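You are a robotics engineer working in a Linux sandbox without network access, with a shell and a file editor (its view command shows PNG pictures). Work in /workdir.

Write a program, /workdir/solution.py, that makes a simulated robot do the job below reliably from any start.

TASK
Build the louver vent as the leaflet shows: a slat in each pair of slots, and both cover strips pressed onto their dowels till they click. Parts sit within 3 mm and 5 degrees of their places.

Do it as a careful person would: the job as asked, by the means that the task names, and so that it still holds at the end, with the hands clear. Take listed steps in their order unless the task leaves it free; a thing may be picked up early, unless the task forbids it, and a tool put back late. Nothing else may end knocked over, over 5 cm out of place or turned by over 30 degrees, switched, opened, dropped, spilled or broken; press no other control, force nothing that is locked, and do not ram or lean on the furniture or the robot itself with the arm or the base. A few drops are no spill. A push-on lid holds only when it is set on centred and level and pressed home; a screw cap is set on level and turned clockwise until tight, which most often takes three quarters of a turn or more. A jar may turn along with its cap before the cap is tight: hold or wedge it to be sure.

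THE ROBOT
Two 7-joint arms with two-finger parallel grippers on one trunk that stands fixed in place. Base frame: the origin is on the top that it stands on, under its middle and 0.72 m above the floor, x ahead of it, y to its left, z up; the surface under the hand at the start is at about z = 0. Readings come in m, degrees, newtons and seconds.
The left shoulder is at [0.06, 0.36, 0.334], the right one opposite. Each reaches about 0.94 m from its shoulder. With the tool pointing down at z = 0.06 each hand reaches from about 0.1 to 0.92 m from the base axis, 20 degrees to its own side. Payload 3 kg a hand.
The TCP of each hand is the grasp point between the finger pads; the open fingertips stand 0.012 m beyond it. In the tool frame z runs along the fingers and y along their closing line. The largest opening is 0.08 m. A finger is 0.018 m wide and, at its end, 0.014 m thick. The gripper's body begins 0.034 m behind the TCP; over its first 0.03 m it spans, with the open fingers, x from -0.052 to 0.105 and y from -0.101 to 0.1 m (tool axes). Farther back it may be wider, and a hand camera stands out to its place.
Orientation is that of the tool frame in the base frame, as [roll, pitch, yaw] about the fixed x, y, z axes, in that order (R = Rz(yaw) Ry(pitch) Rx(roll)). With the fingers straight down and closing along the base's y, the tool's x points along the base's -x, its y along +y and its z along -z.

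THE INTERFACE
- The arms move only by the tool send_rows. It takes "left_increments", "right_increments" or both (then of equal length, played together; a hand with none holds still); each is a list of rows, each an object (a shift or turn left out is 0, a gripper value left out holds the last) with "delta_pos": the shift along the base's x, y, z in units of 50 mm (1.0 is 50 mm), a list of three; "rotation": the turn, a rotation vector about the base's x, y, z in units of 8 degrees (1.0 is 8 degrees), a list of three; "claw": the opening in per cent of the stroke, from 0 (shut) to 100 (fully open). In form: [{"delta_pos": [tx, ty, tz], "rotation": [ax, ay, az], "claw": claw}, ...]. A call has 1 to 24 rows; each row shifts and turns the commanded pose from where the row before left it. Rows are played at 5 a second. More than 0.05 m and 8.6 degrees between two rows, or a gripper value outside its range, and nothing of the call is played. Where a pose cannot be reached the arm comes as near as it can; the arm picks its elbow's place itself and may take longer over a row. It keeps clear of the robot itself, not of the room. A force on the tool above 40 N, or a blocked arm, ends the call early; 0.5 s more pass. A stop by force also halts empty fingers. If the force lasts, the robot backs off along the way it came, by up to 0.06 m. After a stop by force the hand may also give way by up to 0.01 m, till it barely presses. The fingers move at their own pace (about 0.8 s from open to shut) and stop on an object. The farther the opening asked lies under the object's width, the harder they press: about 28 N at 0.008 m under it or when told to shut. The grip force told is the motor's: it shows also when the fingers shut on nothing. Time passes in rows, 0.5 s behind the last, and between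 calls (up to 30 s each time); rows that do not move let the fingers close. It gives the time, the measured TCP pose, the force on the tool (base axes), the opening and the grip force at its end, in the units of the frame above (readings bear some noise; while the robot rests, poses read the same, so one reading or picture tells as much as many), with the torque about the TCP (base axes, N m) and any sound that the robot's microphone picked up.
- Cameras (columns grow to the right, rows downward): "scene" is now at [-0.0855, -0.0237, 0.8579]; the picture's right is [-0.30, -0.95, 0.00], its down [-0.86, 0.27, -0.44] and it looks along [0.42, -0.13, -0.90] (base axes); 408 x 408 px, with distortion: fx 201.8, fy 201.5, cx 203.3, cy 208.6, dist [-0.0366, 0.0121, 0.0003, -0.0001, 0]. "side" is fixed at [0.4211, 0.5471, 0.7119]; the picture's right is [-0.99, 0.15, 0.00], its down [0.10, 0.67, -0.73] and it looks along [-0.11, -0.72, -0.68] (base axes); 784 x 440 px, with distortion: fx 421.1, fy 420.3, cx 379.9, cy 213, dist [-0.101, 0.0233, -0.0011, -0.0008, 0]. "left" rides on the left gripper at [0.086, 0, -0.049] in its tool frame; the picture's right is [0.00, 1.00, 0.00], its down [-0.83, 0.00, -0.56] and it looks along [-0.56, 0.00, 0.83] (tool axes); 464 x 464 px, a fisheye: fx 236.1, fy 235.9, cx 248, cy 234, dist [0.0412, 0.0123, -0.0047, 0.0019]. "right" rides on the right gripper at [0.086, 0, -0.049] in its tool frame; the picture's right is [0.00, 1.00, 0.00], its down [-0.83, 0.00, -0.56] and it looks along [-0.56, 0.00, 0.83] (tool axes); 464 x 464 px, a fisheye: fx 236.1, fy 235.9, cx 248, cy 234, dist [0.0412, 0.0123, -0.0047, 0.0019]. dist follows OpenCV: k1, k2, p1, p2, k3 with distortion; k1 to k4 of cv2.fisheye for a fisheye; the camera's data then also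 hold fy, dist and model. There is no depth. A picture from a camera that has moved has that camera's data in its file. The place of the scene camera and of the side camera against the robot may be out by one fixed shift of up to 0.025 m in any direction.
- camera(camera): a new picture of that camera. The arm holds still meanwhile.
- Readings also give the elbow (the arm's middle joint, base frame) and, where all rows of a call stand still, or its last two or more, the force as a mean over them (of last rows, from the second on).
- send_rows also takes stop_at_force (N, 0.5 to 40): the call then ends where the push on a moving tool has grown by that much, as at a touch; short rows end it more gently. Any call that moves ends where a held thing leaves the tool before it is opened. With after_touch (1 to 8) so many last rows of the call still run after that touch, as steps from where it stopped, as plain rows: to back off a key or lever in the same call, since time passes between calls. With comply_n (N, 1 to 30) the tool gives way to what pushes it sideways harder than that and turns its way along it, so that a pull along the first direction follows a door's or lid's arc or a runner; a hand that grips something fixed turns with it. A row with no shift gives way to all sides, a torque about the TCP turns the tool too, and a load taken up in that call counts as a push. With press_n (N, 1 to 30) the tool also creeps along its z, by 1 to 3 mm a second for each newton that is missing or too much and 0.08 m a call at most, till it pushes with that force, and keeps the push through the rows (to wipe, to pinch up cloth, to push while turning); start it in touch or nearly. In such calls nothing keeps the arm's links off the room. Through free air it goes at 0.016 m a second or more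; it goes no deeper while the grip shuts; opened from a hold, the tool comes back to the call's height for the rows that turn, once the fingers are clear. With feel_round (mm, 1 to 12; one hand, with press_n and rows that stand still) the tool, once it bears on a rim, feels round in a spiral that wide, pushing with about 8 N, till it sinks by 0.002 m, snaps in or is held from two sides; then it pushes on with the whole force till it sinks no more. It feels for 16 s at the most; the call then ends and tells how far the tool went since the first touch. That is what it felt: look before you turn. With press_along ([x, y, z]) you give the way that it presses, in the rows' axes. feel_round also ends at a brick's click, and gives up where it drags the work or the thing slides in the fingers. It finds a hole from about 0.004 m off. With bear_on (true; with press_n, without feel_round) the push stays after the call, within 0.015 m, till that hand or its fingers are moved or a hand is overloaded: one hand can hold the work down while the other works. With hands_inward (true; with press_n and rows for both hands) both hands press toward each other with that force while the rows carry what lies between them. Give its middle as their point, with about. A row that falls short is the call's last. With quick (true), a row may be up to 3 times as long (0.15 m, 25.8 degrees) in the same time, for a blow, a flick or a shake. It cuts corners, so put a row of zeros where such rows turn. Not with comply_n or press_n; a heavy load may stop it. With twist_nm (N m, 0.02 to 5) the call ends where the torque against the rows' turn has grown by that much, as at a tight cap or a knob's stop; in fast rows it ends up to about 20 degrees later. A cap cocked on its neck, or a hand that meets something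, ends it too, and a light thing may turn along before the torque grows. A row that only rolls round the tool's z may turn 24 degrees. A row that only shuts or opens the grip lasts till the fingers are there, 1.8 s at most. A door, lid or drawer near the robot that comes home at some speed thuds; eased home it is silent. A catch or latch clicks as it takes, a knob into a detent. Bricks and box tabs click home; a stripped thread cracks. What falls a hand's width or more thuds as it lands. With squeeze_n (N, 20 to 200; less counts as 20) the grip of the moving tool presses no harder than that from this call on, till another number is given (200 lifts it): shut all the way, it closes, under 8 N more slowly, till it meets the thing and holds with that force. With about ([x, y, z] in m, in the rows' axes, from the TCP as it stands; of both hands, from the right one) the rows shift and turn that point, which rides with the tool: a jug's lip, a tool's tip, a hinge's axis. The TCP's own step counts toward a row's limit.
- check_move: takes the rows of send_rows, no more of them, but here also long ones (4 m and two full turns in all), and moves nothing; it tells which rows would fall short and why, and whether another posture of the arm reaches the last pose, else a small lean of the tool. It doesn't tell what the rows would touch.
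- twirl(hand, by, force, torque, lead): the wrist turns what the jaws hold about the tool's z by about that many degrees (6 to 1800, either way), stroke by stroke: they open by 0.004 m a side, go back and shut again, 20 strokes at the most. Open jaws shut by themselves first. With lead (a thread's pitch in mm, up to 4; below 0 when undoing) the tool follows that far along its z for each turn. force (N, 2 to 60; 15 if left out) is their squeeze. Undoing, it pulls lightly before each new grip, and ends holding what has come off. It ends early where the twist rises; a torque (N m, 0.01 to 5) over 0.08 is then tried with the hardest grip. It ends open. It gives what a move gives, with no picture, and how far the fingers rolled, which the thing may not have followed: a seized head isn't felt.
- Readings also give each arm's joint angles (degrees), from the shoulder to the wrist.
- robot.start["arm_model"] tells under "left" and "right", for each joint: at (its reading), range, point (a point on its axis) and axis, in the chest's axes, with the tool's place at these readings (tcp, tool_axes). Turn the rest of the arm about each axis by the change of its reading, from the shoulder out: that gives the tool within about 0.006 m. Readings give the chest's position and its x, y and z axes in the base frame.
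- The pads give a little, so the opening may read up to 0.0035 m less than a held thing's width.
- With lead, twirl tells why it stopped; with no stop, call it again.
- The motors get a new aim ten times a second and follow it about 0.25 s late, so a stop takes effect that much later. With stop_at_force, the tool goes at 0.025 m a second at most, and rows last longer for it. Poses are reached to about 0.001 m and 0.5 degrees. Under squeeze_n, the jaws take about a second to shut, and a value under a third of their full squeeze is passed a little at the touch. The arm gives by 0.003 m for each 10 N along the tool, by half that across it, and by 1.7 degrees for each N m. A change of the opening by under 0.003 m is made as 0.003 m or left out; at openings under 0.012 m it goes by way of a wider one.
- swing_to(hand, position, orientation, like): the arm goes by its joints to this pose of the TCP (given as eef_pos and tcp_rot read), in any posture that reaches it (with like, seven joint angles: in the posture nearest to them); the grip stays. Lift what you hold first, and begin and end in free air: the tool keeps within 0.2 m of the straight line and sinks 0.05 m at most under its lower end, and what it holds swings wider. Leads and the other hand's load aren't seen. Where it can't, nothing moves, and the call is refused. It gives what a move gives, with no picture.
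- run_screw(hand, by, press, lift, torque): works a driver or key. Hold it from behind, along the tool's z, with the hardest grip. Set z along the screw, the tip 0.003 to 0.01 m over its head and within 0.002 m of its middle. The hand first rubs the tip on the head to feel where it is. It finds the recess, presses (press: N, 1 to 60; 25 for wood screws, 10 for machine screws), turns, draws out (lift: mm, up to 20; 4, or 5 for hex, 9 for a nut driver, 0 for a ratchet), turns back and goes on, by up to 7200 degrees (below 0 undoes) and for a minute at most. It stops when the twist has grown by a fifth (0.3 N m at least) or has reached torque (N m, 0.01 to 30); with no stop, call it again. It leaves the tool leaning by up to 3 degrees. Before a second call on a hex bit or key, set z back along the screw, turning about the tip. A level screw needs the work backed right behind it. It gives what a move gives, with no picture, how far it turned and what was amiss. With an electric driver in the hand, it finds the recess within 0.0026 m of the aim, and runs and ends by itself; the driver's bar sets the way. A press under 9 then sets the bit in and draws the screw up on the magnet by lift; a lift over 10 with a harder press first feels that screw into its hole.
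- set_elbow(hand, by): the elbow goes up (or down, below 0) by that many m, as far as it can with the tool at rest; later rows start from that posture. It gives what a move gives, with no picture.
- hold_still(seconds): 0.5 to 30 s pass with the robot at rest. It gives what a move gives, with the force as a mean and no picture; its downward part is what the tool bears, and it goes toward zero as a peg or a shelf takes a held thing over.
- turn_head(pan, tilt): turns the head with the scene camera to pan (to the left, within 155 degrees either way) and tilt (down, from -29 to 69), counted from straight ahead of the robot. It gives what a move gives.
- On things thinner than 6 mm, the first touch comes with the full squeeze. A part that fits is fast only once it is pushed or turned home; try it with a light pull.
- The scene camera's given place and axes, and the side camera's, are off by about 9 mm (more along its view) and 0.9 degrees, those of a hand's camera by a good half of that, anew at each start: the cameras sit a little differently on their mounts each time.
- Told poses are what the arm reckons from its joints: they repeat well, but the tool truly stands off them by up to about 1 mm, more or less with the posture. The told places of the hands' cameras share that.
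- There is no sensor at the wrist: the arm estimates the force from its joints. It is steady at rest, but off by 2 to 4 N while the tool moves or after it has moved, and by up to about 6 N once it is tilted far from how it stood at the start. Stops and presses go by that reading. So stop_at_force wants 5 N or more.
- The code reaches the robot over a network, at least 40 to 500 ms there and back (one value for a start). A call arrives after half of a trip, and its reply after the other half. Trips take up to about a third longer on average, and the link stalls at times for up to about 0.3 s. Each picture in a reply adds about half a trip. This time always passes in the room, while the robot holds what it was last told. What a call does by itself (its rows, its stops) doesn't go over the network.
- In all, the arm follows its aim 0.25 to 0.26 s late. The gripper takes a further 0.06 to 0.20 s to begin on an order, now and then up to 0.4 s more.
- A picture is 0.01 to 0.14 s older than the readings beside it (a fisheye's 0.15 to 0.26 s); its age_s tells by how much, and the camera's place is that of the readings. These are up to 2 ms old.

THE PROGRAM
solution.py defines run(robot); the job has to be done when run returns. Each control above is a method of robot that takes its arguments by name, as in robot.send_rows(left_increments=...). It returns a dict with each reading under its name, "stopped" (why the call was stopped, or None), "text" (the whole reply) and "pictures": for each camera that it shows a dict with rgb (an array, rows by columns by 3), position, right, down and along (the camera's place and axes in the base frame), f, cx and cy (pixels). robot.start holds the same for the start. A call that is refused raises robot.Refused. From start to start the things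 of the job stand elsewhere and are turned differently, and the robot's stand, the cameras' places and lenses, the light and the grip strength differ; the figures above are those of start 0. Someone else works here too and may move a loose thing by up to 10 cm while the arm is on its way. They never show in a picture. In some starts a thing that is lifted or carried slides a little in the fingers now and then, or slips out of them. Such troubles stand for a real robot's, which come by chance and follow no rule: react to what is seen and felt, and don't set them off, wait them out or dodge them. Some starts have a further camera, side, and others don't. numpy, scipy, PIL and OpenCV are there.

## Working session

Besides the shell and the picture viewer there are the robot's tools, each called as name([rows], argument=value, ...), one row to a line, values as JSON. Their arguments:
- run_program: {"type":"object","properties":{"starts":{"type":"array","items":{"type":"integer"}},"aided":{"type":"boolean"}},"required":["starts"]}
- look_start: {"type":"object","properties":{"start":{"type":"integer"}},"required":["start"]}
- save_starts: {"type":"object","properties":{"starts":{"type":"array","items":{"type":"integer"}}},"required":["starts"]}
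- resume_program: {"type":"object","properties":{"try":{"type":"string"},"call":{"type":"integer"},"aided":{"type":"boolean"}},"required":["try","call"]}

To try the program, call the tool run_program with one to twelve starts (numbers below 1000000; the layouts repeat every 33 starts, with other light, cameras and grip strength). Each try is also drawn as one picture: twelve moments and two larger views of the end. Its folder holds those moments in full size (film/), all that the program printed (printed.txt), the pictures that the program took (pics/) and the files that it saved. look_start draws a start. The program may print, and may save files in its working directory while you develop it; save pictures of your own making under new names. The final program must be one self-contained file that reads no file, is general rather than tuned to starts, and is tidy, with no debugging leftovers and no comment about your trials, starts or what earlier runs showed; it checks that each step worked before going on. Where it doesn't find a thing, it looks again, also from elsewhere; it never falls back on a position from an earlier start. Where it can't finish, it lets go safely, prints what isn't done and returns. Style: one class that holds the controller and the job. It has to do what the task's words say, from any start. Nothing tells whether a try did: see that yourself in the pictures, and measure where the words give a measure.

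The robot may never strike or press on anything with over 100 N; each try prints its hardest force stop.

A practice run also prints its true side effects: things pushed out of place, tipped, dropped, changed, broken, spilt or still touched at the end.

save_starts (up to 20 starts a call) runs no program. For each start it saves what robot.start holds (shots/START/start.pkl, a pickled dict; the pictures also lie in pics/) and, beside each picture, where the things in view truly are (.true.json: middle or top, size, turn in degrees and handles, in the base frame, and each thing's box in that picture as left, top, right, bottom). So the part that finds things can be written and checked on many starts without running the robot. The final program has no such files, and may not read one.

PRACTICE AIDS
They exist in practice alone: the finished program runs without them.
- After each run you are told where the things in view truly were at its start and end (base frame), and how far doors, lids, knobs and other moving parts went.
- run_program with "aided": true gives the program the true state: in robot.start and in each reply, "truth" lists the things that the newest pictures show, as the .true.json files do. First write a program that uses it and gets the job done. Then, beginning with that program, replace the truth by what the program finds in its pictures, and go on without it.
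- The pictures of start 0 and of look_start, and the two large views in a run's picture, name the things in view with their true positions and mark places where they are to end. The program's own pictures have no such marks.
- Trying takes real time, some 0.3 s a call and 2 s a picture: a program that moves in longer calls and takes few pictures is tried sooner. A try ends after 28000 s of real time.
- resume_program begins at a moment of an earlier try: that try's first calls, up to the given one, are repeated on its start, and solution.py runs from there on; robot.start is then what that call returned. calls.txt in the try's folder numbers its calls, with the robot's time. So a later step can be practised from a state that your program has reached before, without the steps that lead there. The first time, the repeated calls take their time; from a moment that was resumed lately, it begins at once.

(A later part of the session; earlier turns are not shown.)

run_program(starts=[184,127,122,113,115,181,183,189])

```text
start 184: the program ran to its end; ended at 2641 s after 1475 calls; force stops 4, the hardest at 40 N; side effects: none; picture: runs/060_start184/film.png
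truly, at the start (base frame, m): louver slat middle [0.509, 0.357, 0.031], turned -52.0 degrees; louver slat middle [0.534, 0.325, 0.031], turned -52.0 degrees; louver slat middle [0.558, 0.293, 0.031], turned -52.0 degrees; louver slat middle [0.583, 0.261, 0.031], turned -52.0 degrees; louver slat middle [0.437, -0.292, 0.031], turned -112.0 degrees; louver slat middle [0.422, -0.329, 0.031], turned -112.0 degrees; louver slat middle [0.407, -0.366, 0.031], turned -112.0 degrees; louver slat middle [0.392, -0.403, 0.031], turned -112.0 degrees; louver slat middle [0.378, -0.44, 0.031], turned -112.0 degrees; cover strip middle [0.148, 0.057, 0.006], turned 94.0 degrees; cover strip middle [0.276, 0.035, 0.006], turned 85.0 degrees; slat stand middle [0.407, -0.366, 0.012], turned -22.0 degrees; leaflet middle [0.701, -0.045, 0.133], turned -86.0 degrees; slat stand middle [0.546, 0.309, 0.012], turned 38.0 degrees; louver frame middle [0.445, -0.03, 0.023], turned -90.0 degrees; folding rule middle [0.73, -0.5, 0.017], turned -80.0 degrees
truly, at the end (base frame, m): louver slat middle [0.542, 0.198, 0.003], turned -21.0 degrees; louver slat middle [0.445, -0.029, 0.02], turned -90.0 degrees; louver slat middle [0.445, -0.057, 0.02], turned -90.0 degrees; louver slat middle [0.586, 0.263, 0.031], turned -51.0 degrees; louver slat middle [0.445, -0.141, 0.02], turned -90.0 degrees; louver slat middle [0.445, -0.113, 0.02], turned -90.0 degrees; louver slat middle [0.445, -0.085, 0.02], turned -90.0 degrees; louver slat middle [0.444, -0.001, 0.02], turned -90.0 degrees; louver slat middle [0.445, 0.027, 0.02], turned -90.0 degrees; cover strip middle [0.148, 0.057, 0.006], turned 94.0 degrees; cover strip middle [0.275, 0.035, 0.006], turned 85.0 degrees
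Not finished, a slat would not go in.
2 slats and 2 cover strips are not in place.
empty [7, 8] covers 0 forced 4 186s insert_slat x; 246s take x; 298s take x; 402s take x; 461s take x; 576s hand_over x; 806s insert_slat x; 1122s locate_slat x

start 127: the program ran to its end; ended at 883 s after 632 calls; force stops 1, the hardest at 40 N; side effects: none; picture: runs/060_start127/film.png
truly, at the start (base frame, m): louver slat middle [0.099, 0.158, 0.031], turned -46.0 degrees; louver slat middle [0.127, 0.129, 0.031], turned -46.0 degrees; louver slat middle [0.155, 0.1, 0.031], turned -46.0 degrees; louver slat middle [0.182, 0.071, 0.031], turned -46.0 degrees; louver slat middle [0.571, -0.313, 0.031], turned -18.0 degrees; louver slat middle [0.609, -0.326, 0.031], turned -18.0 degrees; louver slat middle [0.647, -0.338, 0.031], turned -18.0 degrees; louver slat middle [0.685, -0.35, 0.031], turned -18.0 degrees; louver slat middle [0.723, -0.363, 0.031], turned -18.0 degrees; cover strip middle [0.123, -0.194, 0.006], turned 166.0 degrees; cover strip middle [0.314, -0.194, 0.006], turned -47.0 degrees; leaflet middle [0.618, 0.09, 0.133], turned -44.0 degrees; louver frame middle [0.407, -0.06, 0.023], turned -45.0 degrees; slat stand middle [0.647, -0.338, 0.012], turned 72.0 degrees; folding rule middle [0.94, -0.191, 0.017], turned -35.0 degrees
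truly, at the end (base frame, m): louver slat middle [0.328, 0.02, 0.02], turned -45.0 degrees; louver slat middle [0.367, -0.02, 0.02], turned -45.0 degrees; louver slat middle [0.387, -0.039, 0.02], turned -45.0 degrees; louver slat middle [0.407, -0.059, 0.02], turned -45.0 degrees; louver slat middle [0.486, -0.138, 0.02], turned 135.0 degrees; louver slat middle [0.466, -0.119, 0.02], turned -45.0 degrees; louver slat middle [0.446, -0.099, 0.02], turned 135.0 degrees; louver slat middle [0.426, -0.079, 0.02], turned -45.0 degrees; louver slat middle [0.347, 0.0, 0.02], turned -45.0 degrees; cover strip middle [0.348, -0.118, 0.042], turned 135.0 degrees; cover strip middle [0.465, -0.001, 0.042], turned -45.0 degrees
empty [] covers 2 forced 3 74s insert_slat x; 116s hand_over x; 231s insert_slat x; 362s hand_over x; 485s insert_slat x; 825s HIT bear<press_strip<build_strips

start 122: the program ran to its end; ended at 2760 s after 1539 calls; force stops 7, the hardest at 40 N; side effects: none; picture: runs/060_start122/film.png
truly, at the start (base frame, m): louver slat middle [0.449, 0.447, 0.031], turned -81.0 degrees; louver slat middle [0.455, 0.408, 0.031], turned -81.0 degrees; louver slat middle [0.461, 0.368, 0.031], turned -81.0 degrees; louver slat middle [0.468, 0.329, 0.031], turned -81.0 degrees; louver slat middle [0.552, -0.279, 0.031], turned -116.0 degrees; louver slat middle [0.535, -0.315, 0.031], turned -116.0 degrees; louver slat middle [0.518, -0.351, 0.031], turned -116.0 degrees; louver slat middle [0.5, -0.387, 0.031], turned -116.0 degrees; louver slat middle [0.483, -0.423, 0.031], turned -116.0 degrees; cover strip middle [0.12, 0.001, 0.006], turned -79.0 degrees; cover strip middle [0.275, 0.091, 0.006], turned -90.0 degrees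; slat stand middle [0.518, -0.351, 0.012], turned -26.0 degrees; leaflet middle [0.701, 0.081, 0.133], turned -83.0 degrees; folding rule middle [0.73, -0.45, 0.017], turned -80.0 degrees; louver frame middle [0.445, 0.02, 0.023], turned -90.0 degrees; slat stand middle [0.458, 0.388, 0.012], turned 9.0 degrees
truly, at the end (base frame, m): louver slat middle [0.445, 0.105, 0.02], turned 90.0 degrees; louver slat middle [0.446, 0.077, 0.02], turned -90.0 degrees; louver slat middle [0.445, 0.049, 0.02], turned -90.0 degrees; louver slat middle [0.445, 0.021, 0.02], turned 90.0 degrees; louver slat middle [0.445, -0.091, 0.02], turned -90.0 degrees; louver slat middle [0.445, -0.063, 0.02], turned -90.0 degrees; louver slat middle [0.445, -0.035, 0.02], turned -90.0 degrees; louver slat middle [0.445, -0.007, 0.02], turned -90.0 degrees; louver slat middle [0.445, 0.133, 0.02], turned -90.0 degrees; cover strip middle [0.362, 0.02, 0.042], turned -90.0 degrees; cover strip middle [0.528, 0.021, 0.042], turned -90.0 degrees
empty [] covers 2 forced 5 75s swing failed right [ 0.444 -0.281  0.125]; 189s insert_slat x; 264s insert_slat x; 374s insert_slat x; 491s insert_slat x; 784s HIT move<slide<drag; 1240s HIT bear<slide<drag; 1286s HIT bear<slide<drag

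start 113: the program ran to its end; ended at 1285 s after 902 calls; force stops 0; side effects: none; picture: runs/060_start113/film.png
truly, at the start (base frame, m): louver slat middle [0.32, 0.319, 0.031], turned -50.0 degrees; louver slat middle [0.346, 0.288, 0.031], turned -50.0 degrees; louver slat middle [0.371, 0.258, 0.031], turned -50.0 degrees; louver slat middle [0.397, 0.227, 0.031], turned -50.0 degrees; louver slat middle [0.404, -0.386, 0.031], turned -112.0 degrees; louver slat middle [0.389, -0.423, 0.031], turned -112.0 degrees; louver slat middle [0.374, -0.46, 0.031], turned -112.0 degrees; louver slat middle [0.359, -0.497, 0.031], turned -112.0 degrees; louver slat middle [0.344, -0.534, 0.031], turned -112.0 degrees; cover strip middle [0.13, -0.061, 0.006], turned 68.0 degrees; cover strip middle [0.264, -0.13, 0.006], turned -88.0 degrees; leaflet middle [0.71, -0.051, 0.133], turned -95.0 degrees; slat stand middle [0.374, -0.46, 0.012], turned -22.0 degrees; louver frame middle [0.445, -0.08, 0.023], turned -90.0 degrees; folding rule middle [0.73, -0.55, 0.017], turned -80.0 degrees; slat stand middle [0.359, 0.273, 0.012], turned 40.0 degrees
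truly, at the end (base frame, m): louver slat middle [0.446, -0.107, 0.02], turned 90.0 degrees; louver slat middle [0.446, -0.135, 0.02], turned 90.0 degrees; louver slat middle [0.446, -0.163, 0.02], turned -90.0 degrees; louver slat middle [0.446, -0.191, 0.02], turned -90.0 degrees; louver slat middle [0.446, 0.033, 0.02], turned -90.0 degrees; louver slat middle [0.446, -0.023, 0.02], turned -90.0 degrees; louver slat middle [0.446, 0.005, 0.02], turned -90.0 degrees; louver slat middle [0.446, -0.079, 0.02], turned -90.0 degrees; louver slat middle [0.446, -0.051, 0.02], turned -90.0 degrees; cover strip middle [0.363, -0.079, 0.042], turned 90.0 degrees; cover strip middle [0.529, -0.079, 0.042], turned -90.0 degrees
empty [] covers 2 forced 5 72s insert_slat x; 114s take x; 223s insert_slat x; 332s insert_slat x; 449s take x; 496s insert_slat x; 608s take x; 648s insert_slat x

start 115: the program ran to its end; ended at 1061 s after 730 calls; force stops 1, the hardest at 40 N; side effects: none; picture: runs/060_start115/film.png
truly, at the start (base frame, m): louver slat middle [0.333, 0.329, 0.031], turned -90.0 degrees; louver slat middle [0.333, 0.289, 0.031], turned -90.0 degrees; louver slat middle [0.332, 0.249, 0.031], turned -90.0 degrees; louver slat middle [0.332, 0.209, 0.031], turned -90.0 degrees; louver slat middle [0.479, -0.369, 0.031], turned -64.0 degrees; louver slat middle [0.496, -0.405, 0.031], turned -64.0 degrees; louver slat middle [0.514, -0.441, 0.031], turned -64.0 degrees; louver slat middle [0.532, -0.477, 0.031], turned -64.0 degrees; louver slat middle [0.549, -0.513, 0.031], turned -64.0 degrees; cover strip middle [0.235, -0.216, 0.006], turned 81.0 degrees; cover strip middle [0.079, -0.085, 0.006], turned 87.0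 degrees; leaflet middle [0.704, -0.074, 0.133], turned -93.0 degrees; louver frame middle [0.445, -0.08, 0.023], turned -90.0 degrees; slat stand middle [0.514, -0.441, 0.012], turned 26.0 degrees; folding rule middle [0.73, -0.55, 0.017], turned -80.0 degrees; slat stand middle [0.332, 0.269, 0.012], turned 0.0 degrees
truly, at the end (base frame, m): louver slat middle [0.446, -0.023, 0.02], turned 90.0 degrees; louver slat middle [0.445, -0.051, 0.02], turned -90.0 degrees; louver slat middle [0.445, -0.079, 0.02], turned -90.0 degrees; louver slat middle [0.446, -0.107, 0.02], turned -90.0 degrees; louver slat middle [0.446, -0.163, 0.02], turned -90.0 degrees; louver slat middle [0.446, -0.135, 0.02], turned -90.0 degrees; louver slat middle [0.446, 0.005, 0.02], turned -90.0 degrees; louver slat middle [0.446, -0.191, 0.02], turned -90.0 degrees; louver slat middle [0.446, 0.033, 0.02], turned -90.0 degrees; cover strip middle [0.529, -0.079, 0.042], turned 90.0 degrees; cover strip middle [0.363, -0.079, 0.042], turned -90.0 degrees
empty [] covers 2 forced 4 120s insert_slat x; 294s insert_slat x; 458s insert_slat x; 461s swing failed right [ 0.34 -0.36  0.66]; 586s insert_slat x; 654s hand_over x; 1055s HIT bear<press_strip<build_strips

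start 181: the program ran to its end; ended at 750 s after 535 calls; force stops 0; side effects: none; picture: runs/060_start181/film.png
truly, at the start (base frame, m): louver slat middle [0.333, 0.328, 0.031], turned -90.0 degrees; louver slat middle [0.333, 0.288, 0.031], turned -90.0 degrees; louver slat middle [0.332, 0.248, 0.031], turned -90.0 degrees; louver slat middle [0.332, 0.208, 0.031], turned -90.0 degrees; louver slat middle [0.478, -0.369, 0.031], turned -64.0 degrees; louver slat middle [0.496, -0.405, 0.031], turned -64.0 degrees; louver slat middle [0.514, -0.441, 0.031], turned -64.0 degrees; louver slat middle [0.531, -0.477, 0.031], turned -64.0 degrees; louver slat middle [0.549, -0.513, 0.031], turned -64.0 degrees; cover strip middle [0.234, -0.216, 0.006], turned 81.0 degrees; cover strip middle [0.079, -0.085, 0.006], turned 87.0 degrees; leaflet middle [0.704, -0.074, 0.133], turned -93.0 degrees; slat stand middle [0.514, -0.441, 0.012], turned 26.0 degrees; louver frame middle [0.445, -0.08, 0.023], turned -90.0 degrees
truly, at the end (base frame, m): louver slat middle [0.445, -0.051, 0.02], turned 90.0 degrees; louver slat middle [0.445, -0.079, 0.02], turned -90.0 degrees; louver slat middle [0.446, -0.107, 0.02], turned -90.0 degrees; louver slat middle [0.446, -0.135, 0.02], turned -90.0 degrees; louver slat middle [0.446, 0.005, 0.02], turned -90.0 degrees; louver slat middle [0.445, 0.033, 0.02], turned -90.0 degrees; louver slat middle [0.446, -0.023, 0.02], turned -90.0 degrees; louver slat middle [0.446, -0.163, 0.02], turned -90.0 degrees; louver slat middle [0.445, -0.191, 0.02], turned -90.0 degrees; cover strip middle [0.528, -0.079, 0.042], turned 90.0 degrees; cover strip middle [0.362, -0.079, 0.042], turned 90.0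 degrees
empty [] covers 2 forced 3 81s insert_slat x; 345s insert_slat x; 522s insert_slat x; 683s SLIP; 683s sweep x

start 183: the program ran to its end; ended at 1027 s after 687 calls; force stops 0; side effects: none; picture: runs/060_start183/film.png
truly, at the start (base frame, m): louver slat middle [0.568, 0.331, 0.031], turned -105.0 degrees; louver slat middle [0.557, 0.292, 0.031], turned -105.0 degrees; louver slat middle [0.546, 0.254, 0.031], turned -105.0 degrees; louver slat middle [0.536, 0.215, 0.031], turned -105.0 degrees; louver slat middle [0.432, -0.343, 0.031], turned -122.0 degrees; louver slat middle [0.411, -0.377, 0.031], turned -122.0 degrees; louver slat middle [0.39, -0.411, 0.031], turned -122.0 degrees; louver slat middle [0.37, -0.445, 0.031], turned -122.0 degrees; louver slat middle [0.349, -0.479, 0.031], turned -122.0 degrees; cover strip middle [0.144, 0.034, 0.006], turned 113.0 degrees; cover strip middle [0.257, -0.104, 0.006], turned -90.0 degrees; leaflet middle [0.7, -0.127, 0.133], turned -89.0 degrees; louver frame middle [0.445, -0.03, 0.023], turned -90.0 degrees; slat stand middle [0.39, -0.411, 0.012], turned -32.0 degrees; slat stand middle [0.552, 0.273, 0.012], turned -15.0 degrees; folding rule middle [0.73, -0.5, 0.017], turned -80.0 degrees
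truly, at the end (base frame, m): louver slat middle [0.445, -0.029, 0.02], turned -90.0 degrees; louver slat middle [0.445, -0.057, 0.02], turned -90.0 degrees; louver slat middle [0.445, -0.085, 0.02], turned -90.0 degrees; louver slat middle [0.445, -0.113, 0.02], turned -90.0 degrees; louver slat middle [0.445, -0.141, 0.02], turned -90.0 degrees; louver slat middle [0.444, -0.001, 0.02], turned -90.0 degrees; louver slat middle [0.444, 0.027, 0.02], turned -90.0 degrees; louver slat middle [0.445, 0.055, 0.02], turned 90.0 degrees; louver slat middle [0.444, 0.083, 0.02], turned 90.0 degrees; cover strip middle [0.361, -0.03, 0.042], turned 90.0 degrees; cover strip middle [0.527, -0.029, 0.042], turned -90.0 degrees
empty [] covers 2 forced 4 129s insert_slat x; 230s locate_slat x; 362s insert_slat x; 555s swing failed left [0.34 0.36 0.66]; 626s insert_slat x; 743s insert_slat x

start 189: the program ran to its end; ended at 1349 s after 906 calls; force stops 2, the hardest at 40 N; side effects: none; picture: runs/060_start189/film.png
truly, at the start (base frame, m): louver slat middle [0.575, 0.391, 0.031], turned -120.0 degrees; louver slat middle [0.555, 0.357, 0.031], turned -120.0 degrees; louver slat middle [0.535, 0.322, 0.031], turned -120.0 degrees; louver slat middle [0.515, 0.288, 0.031], turned -120.0 degrees; louver slat middle [0.344, -0.278, 0.031], turned -83.0 degrees; louver slat middle [0.349, -0.318, 0.031], turned -83.0 degrees; louver slat middle [0.354, -0.358, 0.031], turned -83.0 degrees; louver slat middle [0.359, -0.397, 0.031], turned -83.0 degrees; louver slat middle [0.364, -0.437, 0.031], turned -83.0 degrees; cover strip middle [0.149, 0.096, 0.006], turned -106.0 degrees; cover strip middle [0.255, -0.024, 0.006], turned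 -87.0 degrees; leaflet middle [0.692, -0.075, 0.133], turned -89.0 degrees; slat stand middle [0.354, -0.358, 0.012], turned 7.0 degrees; slat stand middle [0.545, 0.34, 0.012], turned -30.0 degrees; louver frame middle [0.445, -0.03, 0.023], turned -90.0 degrees; folding rule middle [0.73, -0.5, 0.017], turned -80.0 degrees
truly, at the end (base frame, m): louver slat middle [0.445, 0.027, 0.02], turned 90.0 degrees; louver slat middle [0.445, -0.001, 0.02], turned -90.0 degrees; louver slat middle [0.446, -0.029, 0.02], turned -90.0 degrees; louver slat middle [0.445, -0.057, 0.02], turned -90.0 degrees; louver slat middle [0.445, -0.141, 0.02], turned -90.0 degrees; louver slat middle [0.446, -0.113, 0.02], turned -90.0 degrees; louver slat middle [0.445, -0.085, 0.02], turned 90.0 degrees; louver slat middle [0.445, 0.083, 0.02], turned -90.0 degrees; louver slat middle [0.445, 0.055, 0.02], turned -90.0 degrees; cover strip middle [0.362, -0.029, 0.042], turned -90.0 degrees; cover strip middle [0.528, -0.029, 0.042], turned -90.0 degrees
empty [] covers 2 forced 4 123s slat_is_home x; 179s insert_slat x; 269s insert_slat x; 317s take x; 409s HIT bear<slide<drag; 594s hand_over x; 657s SLIP; 657s sweep x
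```

```bash
cd /workdir && cat q55.py && python3 q55.py 060_start184 060_start122 | cut -c1-220 | head -120
```

```text
from dev import *
import re
for r in sys.argv[1:]:
    L=load(r); print('==',r)
    ev=open(f'runs/{r}/events.txt').read().split('\n'); t=0; out_=[]
    for l in ev:
        m=re.match(r'([\d.]+) ',l)
        if m: t=float(m[1])
        if l.startswith('!! stray#'):
            k=int(re.search(r'#(\d+)',l)[1]); e=L[k]; s=e['stray']
            out_.append(f"\n  {t:.0f} #{k} slot{e['world']['empty'][:1]} "+('None' if s[2] is None else desc(s[2],s[0])))
        elif l.startswith('!! ') and 'blind' not in l and 'miss' not in l: out_.append(' |'+l[3:28])
        elif ' grip<take' in l and 'o=0.026' not in l and 'o=0.04' not in l: out_.append(' g'+re.search(r'o=([\d.]+)',l)[1][2:])
    print(''.join(out_)[:3300])
== 060_start184
 g0053 g0052 g0053 |put f |insert_slat x
  212 #22 slot[2] [448.0,-251.1,17.1] yaw-10.1 pitch-6.1 roll-20.7 g0 |take x
  274 #26 slot[2] [448.5,-250.8,16.9] yaw-16.3 pitch-4.5 roll-22.0 |take x
  325 #30 slot[2] [449.0,-250.7,17.6] yaw-16.2 pitch-5.0 roll-21.8 |drag |r s-97 w86,-25
  377 #34 slot[2] [505.4,-270.7,10.5] yaw-15.7 pitch0.4 roll26.3 |take x
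  427 #38 slot[2] [505.1,-270.5,10.5] yaw-15.7 pitch1.0 roll25.6 |take x
  492 #42 slot[2] [505.3,-270.7,10.6] yaw-15.8 pitch0.8 roll26.1 |drag |r s97 w-48,14
  545 #46 slot[2] [459.1,-265.7,11.2] yaw-12.1 pitch-0.9 roll21.8 g0364 |hand_over x
  607 #50 slot[2] [355.9,-30.2,39.0] yaw-89.8 pitch0.0 roll0.0 g0377 g0053 g0052 g0052 |put f |insert_slat x
  826 #64 slot[5] [388.3,194.7,3.0] yaw-0.4 pitch0.0 roll0.0 |drag |r s0 w0,50
  876 #68 slot[5] [389.5,195.7,3.0] yaw-1.3 pitch0.0 roll0.0 |drag |l s0 w-24,44
  912 #72 slot[5] [380.2,212.7,3.0] yaw-1.4 pitch0.0 roll0.0 |drag |r s98 w50,-1
  964 #76 slot[5] [424.0,212.2,3.0] yaw-0.9 pitch0.0 roll0.0 |drag |l s0 w-50,1
  1001 #80 slot[5] [415.6,211.9,3.0] yaw-0.4 pitch0.0 roll0.0 |drag |r s97 w50,-0
  1055 #84 slot[5] [459.3,212.2,3.0] yaw-0.3 pitch0.0 roll0.0 |drag |l s98 w90,-0
  1106 #88 slot[5] [541.8,198.3,3.0] yaw-6.0 pitch0.0 roll0.0 |locate_slat x g0052 |put f |insert_slat x
  1205 #98 slot[5] [460.6,-227.5,38.7] yaw-0.4 pitch-2.2 roll-81.6 g005 g0052 |put f |insert_slat x
  1315 #105 slot[6] [424.6,-254.8,15.7] yaw-6.4 pitch-7.5 roll-7.6 |take x
  1376 #109 slot[6] [424.6,-254.8,15.7] yaw-6.2 pitch-7.8 roll-7.1 |take x
  1426 #113 slot[6] [424.5,-254.6,15.6] yaw-6.3 pitch-7.5 roll-8.0 |drag |l s-97 w129,-14
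  1491 #117 slot[6] [464.1,-256.4,11.0] yaw-5.2 pitch-2.5 roll12.0 |drag |r s-97 w50,-5
  1544 #121 slot[6] [491.3,-258.1,6.0] yaw-4.2 pitch0.3 roll-0.7 |drag |r s0 w108,-73 |HIT bear<slide<drag
  1592 #125 slot[6] [492.9,-258.1,3.0] yaw-5.9 pitch0.0 roll0.0 |drag |l s0 w40,-29 |HIT bear<slide<drag
  1648 #129 slot[6] [496.1,-260.7,3.0] yaw-6.0 pitch0.0 roll0.0 |drag |r s0 w53,-119 |HIT bear<slide<drag
  1702 #133 slot[6] [496.5,-262.6,3.0] yaw-5.9 pitch0.0 roll0.0 |drag |l s0 w46,20 |HIT bear<slide<drag
  1761 #137 slot[6] [499.7,-261.0,3.0] yaw-6.3 pitch0.0 roll0.0 |drag |l s0 w20,-46
  1818 #141 slot[6] [509.0,-275.3,3.0] yaw-11.1 pitch0.0 roll0.0 g0372 |locate_slat x |locate_slat x
  1977 #154 slot[7] [586.7,262.3,34.6] yaw39.5 pitch-0.7 roll-81.2 |locate_slat x |locate_slat x
  2104 #168 slot[7] [585.9,263.1,36.4] yaw38.9 pitch0.5 roll-79.3 |locate_slat x |locate_slat x
  2223 #182 slot[7] [586.0,263.1,36.3] yaw38.8 pitch0.1 roll-81.1 |locate_slat x |locate_slat x
  2346 #196 slot[7] [586.4,262.7,35.1] yaw39.3 pitch-0.3 roll-81.1 |locate_slat x |locate_slat x
  2464 #210 slot[7] [586.1,263.0,35.5] yaw39.0 pitch-0.2 roll-81.3 |locate_slat x |locate_slat x
  2586 #224 slot[7] [586.2,263.1,35.5] yaw39.2 pitch-0.2 roll-81.5 |locate_slat x
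== 060_start122
 |swing failed right [ 0.44 |['it found no way there;  g0053 g0053 g0053 |put s |insert_slat x
  218 #22 slot[2] [569.1,-346.5,26.7] yaw-27.2 pitch1.0 roll-44.1 g0048 |insert_slat x
  298 #27 slot[2] [357.8,19.6,55.5] yaw89.5 pitch1.1 roll-88.2 g0051 g0053 |put f |insert_slat x
  400 #34 slot[3] [460.9,-216.8,19.3] yaw-8.6 pitch0.4 roll-88.8 g0051 g0053 |put f |insert_slat x
  520 #41 slot[4] [467.7,259.0,3.0] yaw-6.9 pitch0.0 roll0.0 |drag |r s-98 w50,-6
  575 #45 slot[4] [509.1,254.7,3.0] yaw-5.6 pitch0.0 roll0.0 |drag |r s0 w-90,9
  631 #49 slot[4] [478.9,258.5,3.0] yaw-5.2 pitch0.0 roll0.0 |drag |l s0 w-90,8
  678 #53 slot[4] [469.6,257.6,3.0] yaw-6.3 pitch0.0 roll0.0 |drag |l s0 w-40,30
  722 #57 slot[4] [461.1,264.9,3.0] yaw-6.4 pitch0.0 roll0.0 |drag |r s0 w-129,14
  767 #61 slot[4] [458.0,265.6,3.0] yaw-6.3 pitch0.0 roll0.0 |drag |l s-98 w89,-10 |HIT move<slide<drag
  815 #65 slot[4] [542.7,262.3,3.0] yaw-1.9 pitch0.0 roll0.0 |drag |l s-0 w-90,3
  862 #69 slot[4] [515.2,263.1,3.0] yaw-1.5 pitch0.0 roll0.0 |drag |l s0 w-24,44
  908 #73 slot[4] [509.0,275.2,3.0] yaw-2.0 pitch0.0 roll0.0 |drag |l s98 w50,-2
  958 #77 slot[4] [551.6,274.7,3.0] yaw-0.5 pitch0.0 roll0.0 |drag |l s0 w-50,0
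  1005 #81 slot[4] [548.8,274.8,3.0] yaw-0.7 pitch0.0 roll0.0 |drag |r s25 w-50,1
  1060 #85 slot[4] [536.4,276.3,3.0] yaw-0.8 pitch0.0 roll0.0 |drag |r s97 w50,-1
  1116 #89 slot[4] [575.8,278.6,3.0] yaw0.7 pitch0.0 roll0.0 |drag |r s62 w-50,-1
  1172 #93 slot[4] [569.4,278.5,3.0] yaw0.0 pitch0.0 roll0.0 |drag |l s25 w65,113
  1221 #97 slot[4] [576.7,287.6,3.0] yaw-0.3 pitch0.0 roll0.0 |drag |l s25 w45,78 |HIT bear<slide<drag
  1266 #101 slot[4] [577.8,289.3,3.0] yaw-0.8 pitch0.0 roll0.0 |drag |l s25 w2,130 |HIT bear<slide<drag
  1314 #105 slot[4] [578.0,290.1,3.0] yaw-0.2 pitch0.0 roll0.0 |drag |r s62 w-130,0
  1372 #109 slot[4] [569.6,292.8,3.0] yaw1.1 pitch0.0 roll0.0 |drag |l s25 w24,44
  1418 #113 slot[4] [578.4,306.0,3.0] yaw0.7 pitch0.0 roll0.0 |drag |l s0 w64,113 |HIT bear<slide<drag
  1470 #117 slot[4] [579.8,306.8,3.0] yaw0.4 pitch0.0 roll0.0 |drag |l s25 w112,66 |HIT bear<slide<drag
  1522 #121 slot[4] [580.3,309.6,3.0] yaw-1.6 pitch0.0 roll0.0 |drag |l s25 w26,43 |HIT bear<slide<drag
  1566 #125 slot[4] [579.9,309.5,3.0] yaw-1.7 pitch0.0 roll0.0 |drag |l s0 w4,130
  1618 #129 slot[4] [579.3,317.4,6.3] yaw-2.7 pitch-0.8 roll-5.0 |drag |l s0 w80,41 |HIT bear<slide<drag
  1671 #133 slot[4] [594.4,322.6,3.0] yaw-2.0 pitch0.0 roll0.0 g0372 |hand_over x
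  1728 #137 slot[4] [357.7,19.9,39.0] yaw89.8 pitch0.0 roll0.0 g0376 |locate_slat x g0053 |put f |insert_slat x
  1898 #150 slot[5] [444.2,245.1,3.0] yaw0.1 pitch0.0 roll0.0 |drag |r s-0 w-43,25
  1953 #154 slot[5] [433.5,250.9,3.0] yaw0.2 pitch0.0 roll0.0 |drag |r s98 w50,0
  2010 #158 slot[5] [476.2,250.9,3.0] yaw0.4 pitch0.0 roll0.0 |drag |l s0 w-43,25
  2056 #162 slot[5] [465.1,258.3,3.0] yaw0.6 pitch0.0 roll0.0 |drag |r s98 w50,0
  2114 #166 slot[5] [506.9,258.7,3.0] yaw0.8 pitch0.0 roll0.0 |drag |l s-0 w-50,-1
  2160 #170 slot[5] [495.2,258.4,3.0] yaw1.0 pitch0.0 roll0.0 |drag |r s0 w-44,24
  2215 #174 slot[5] [481.1,266.8,3.0] yaw1.0 pitch0.0 roll0.0 g0372 g0053 g0053 |put f |insert_slat x
  2394 #185 slot[7] [414.7,236.6,13.5] yaw0.2 pitch-0.5 roll-40.6 |drag |l s-97 w-50,-0
  2433 #189 slo
```

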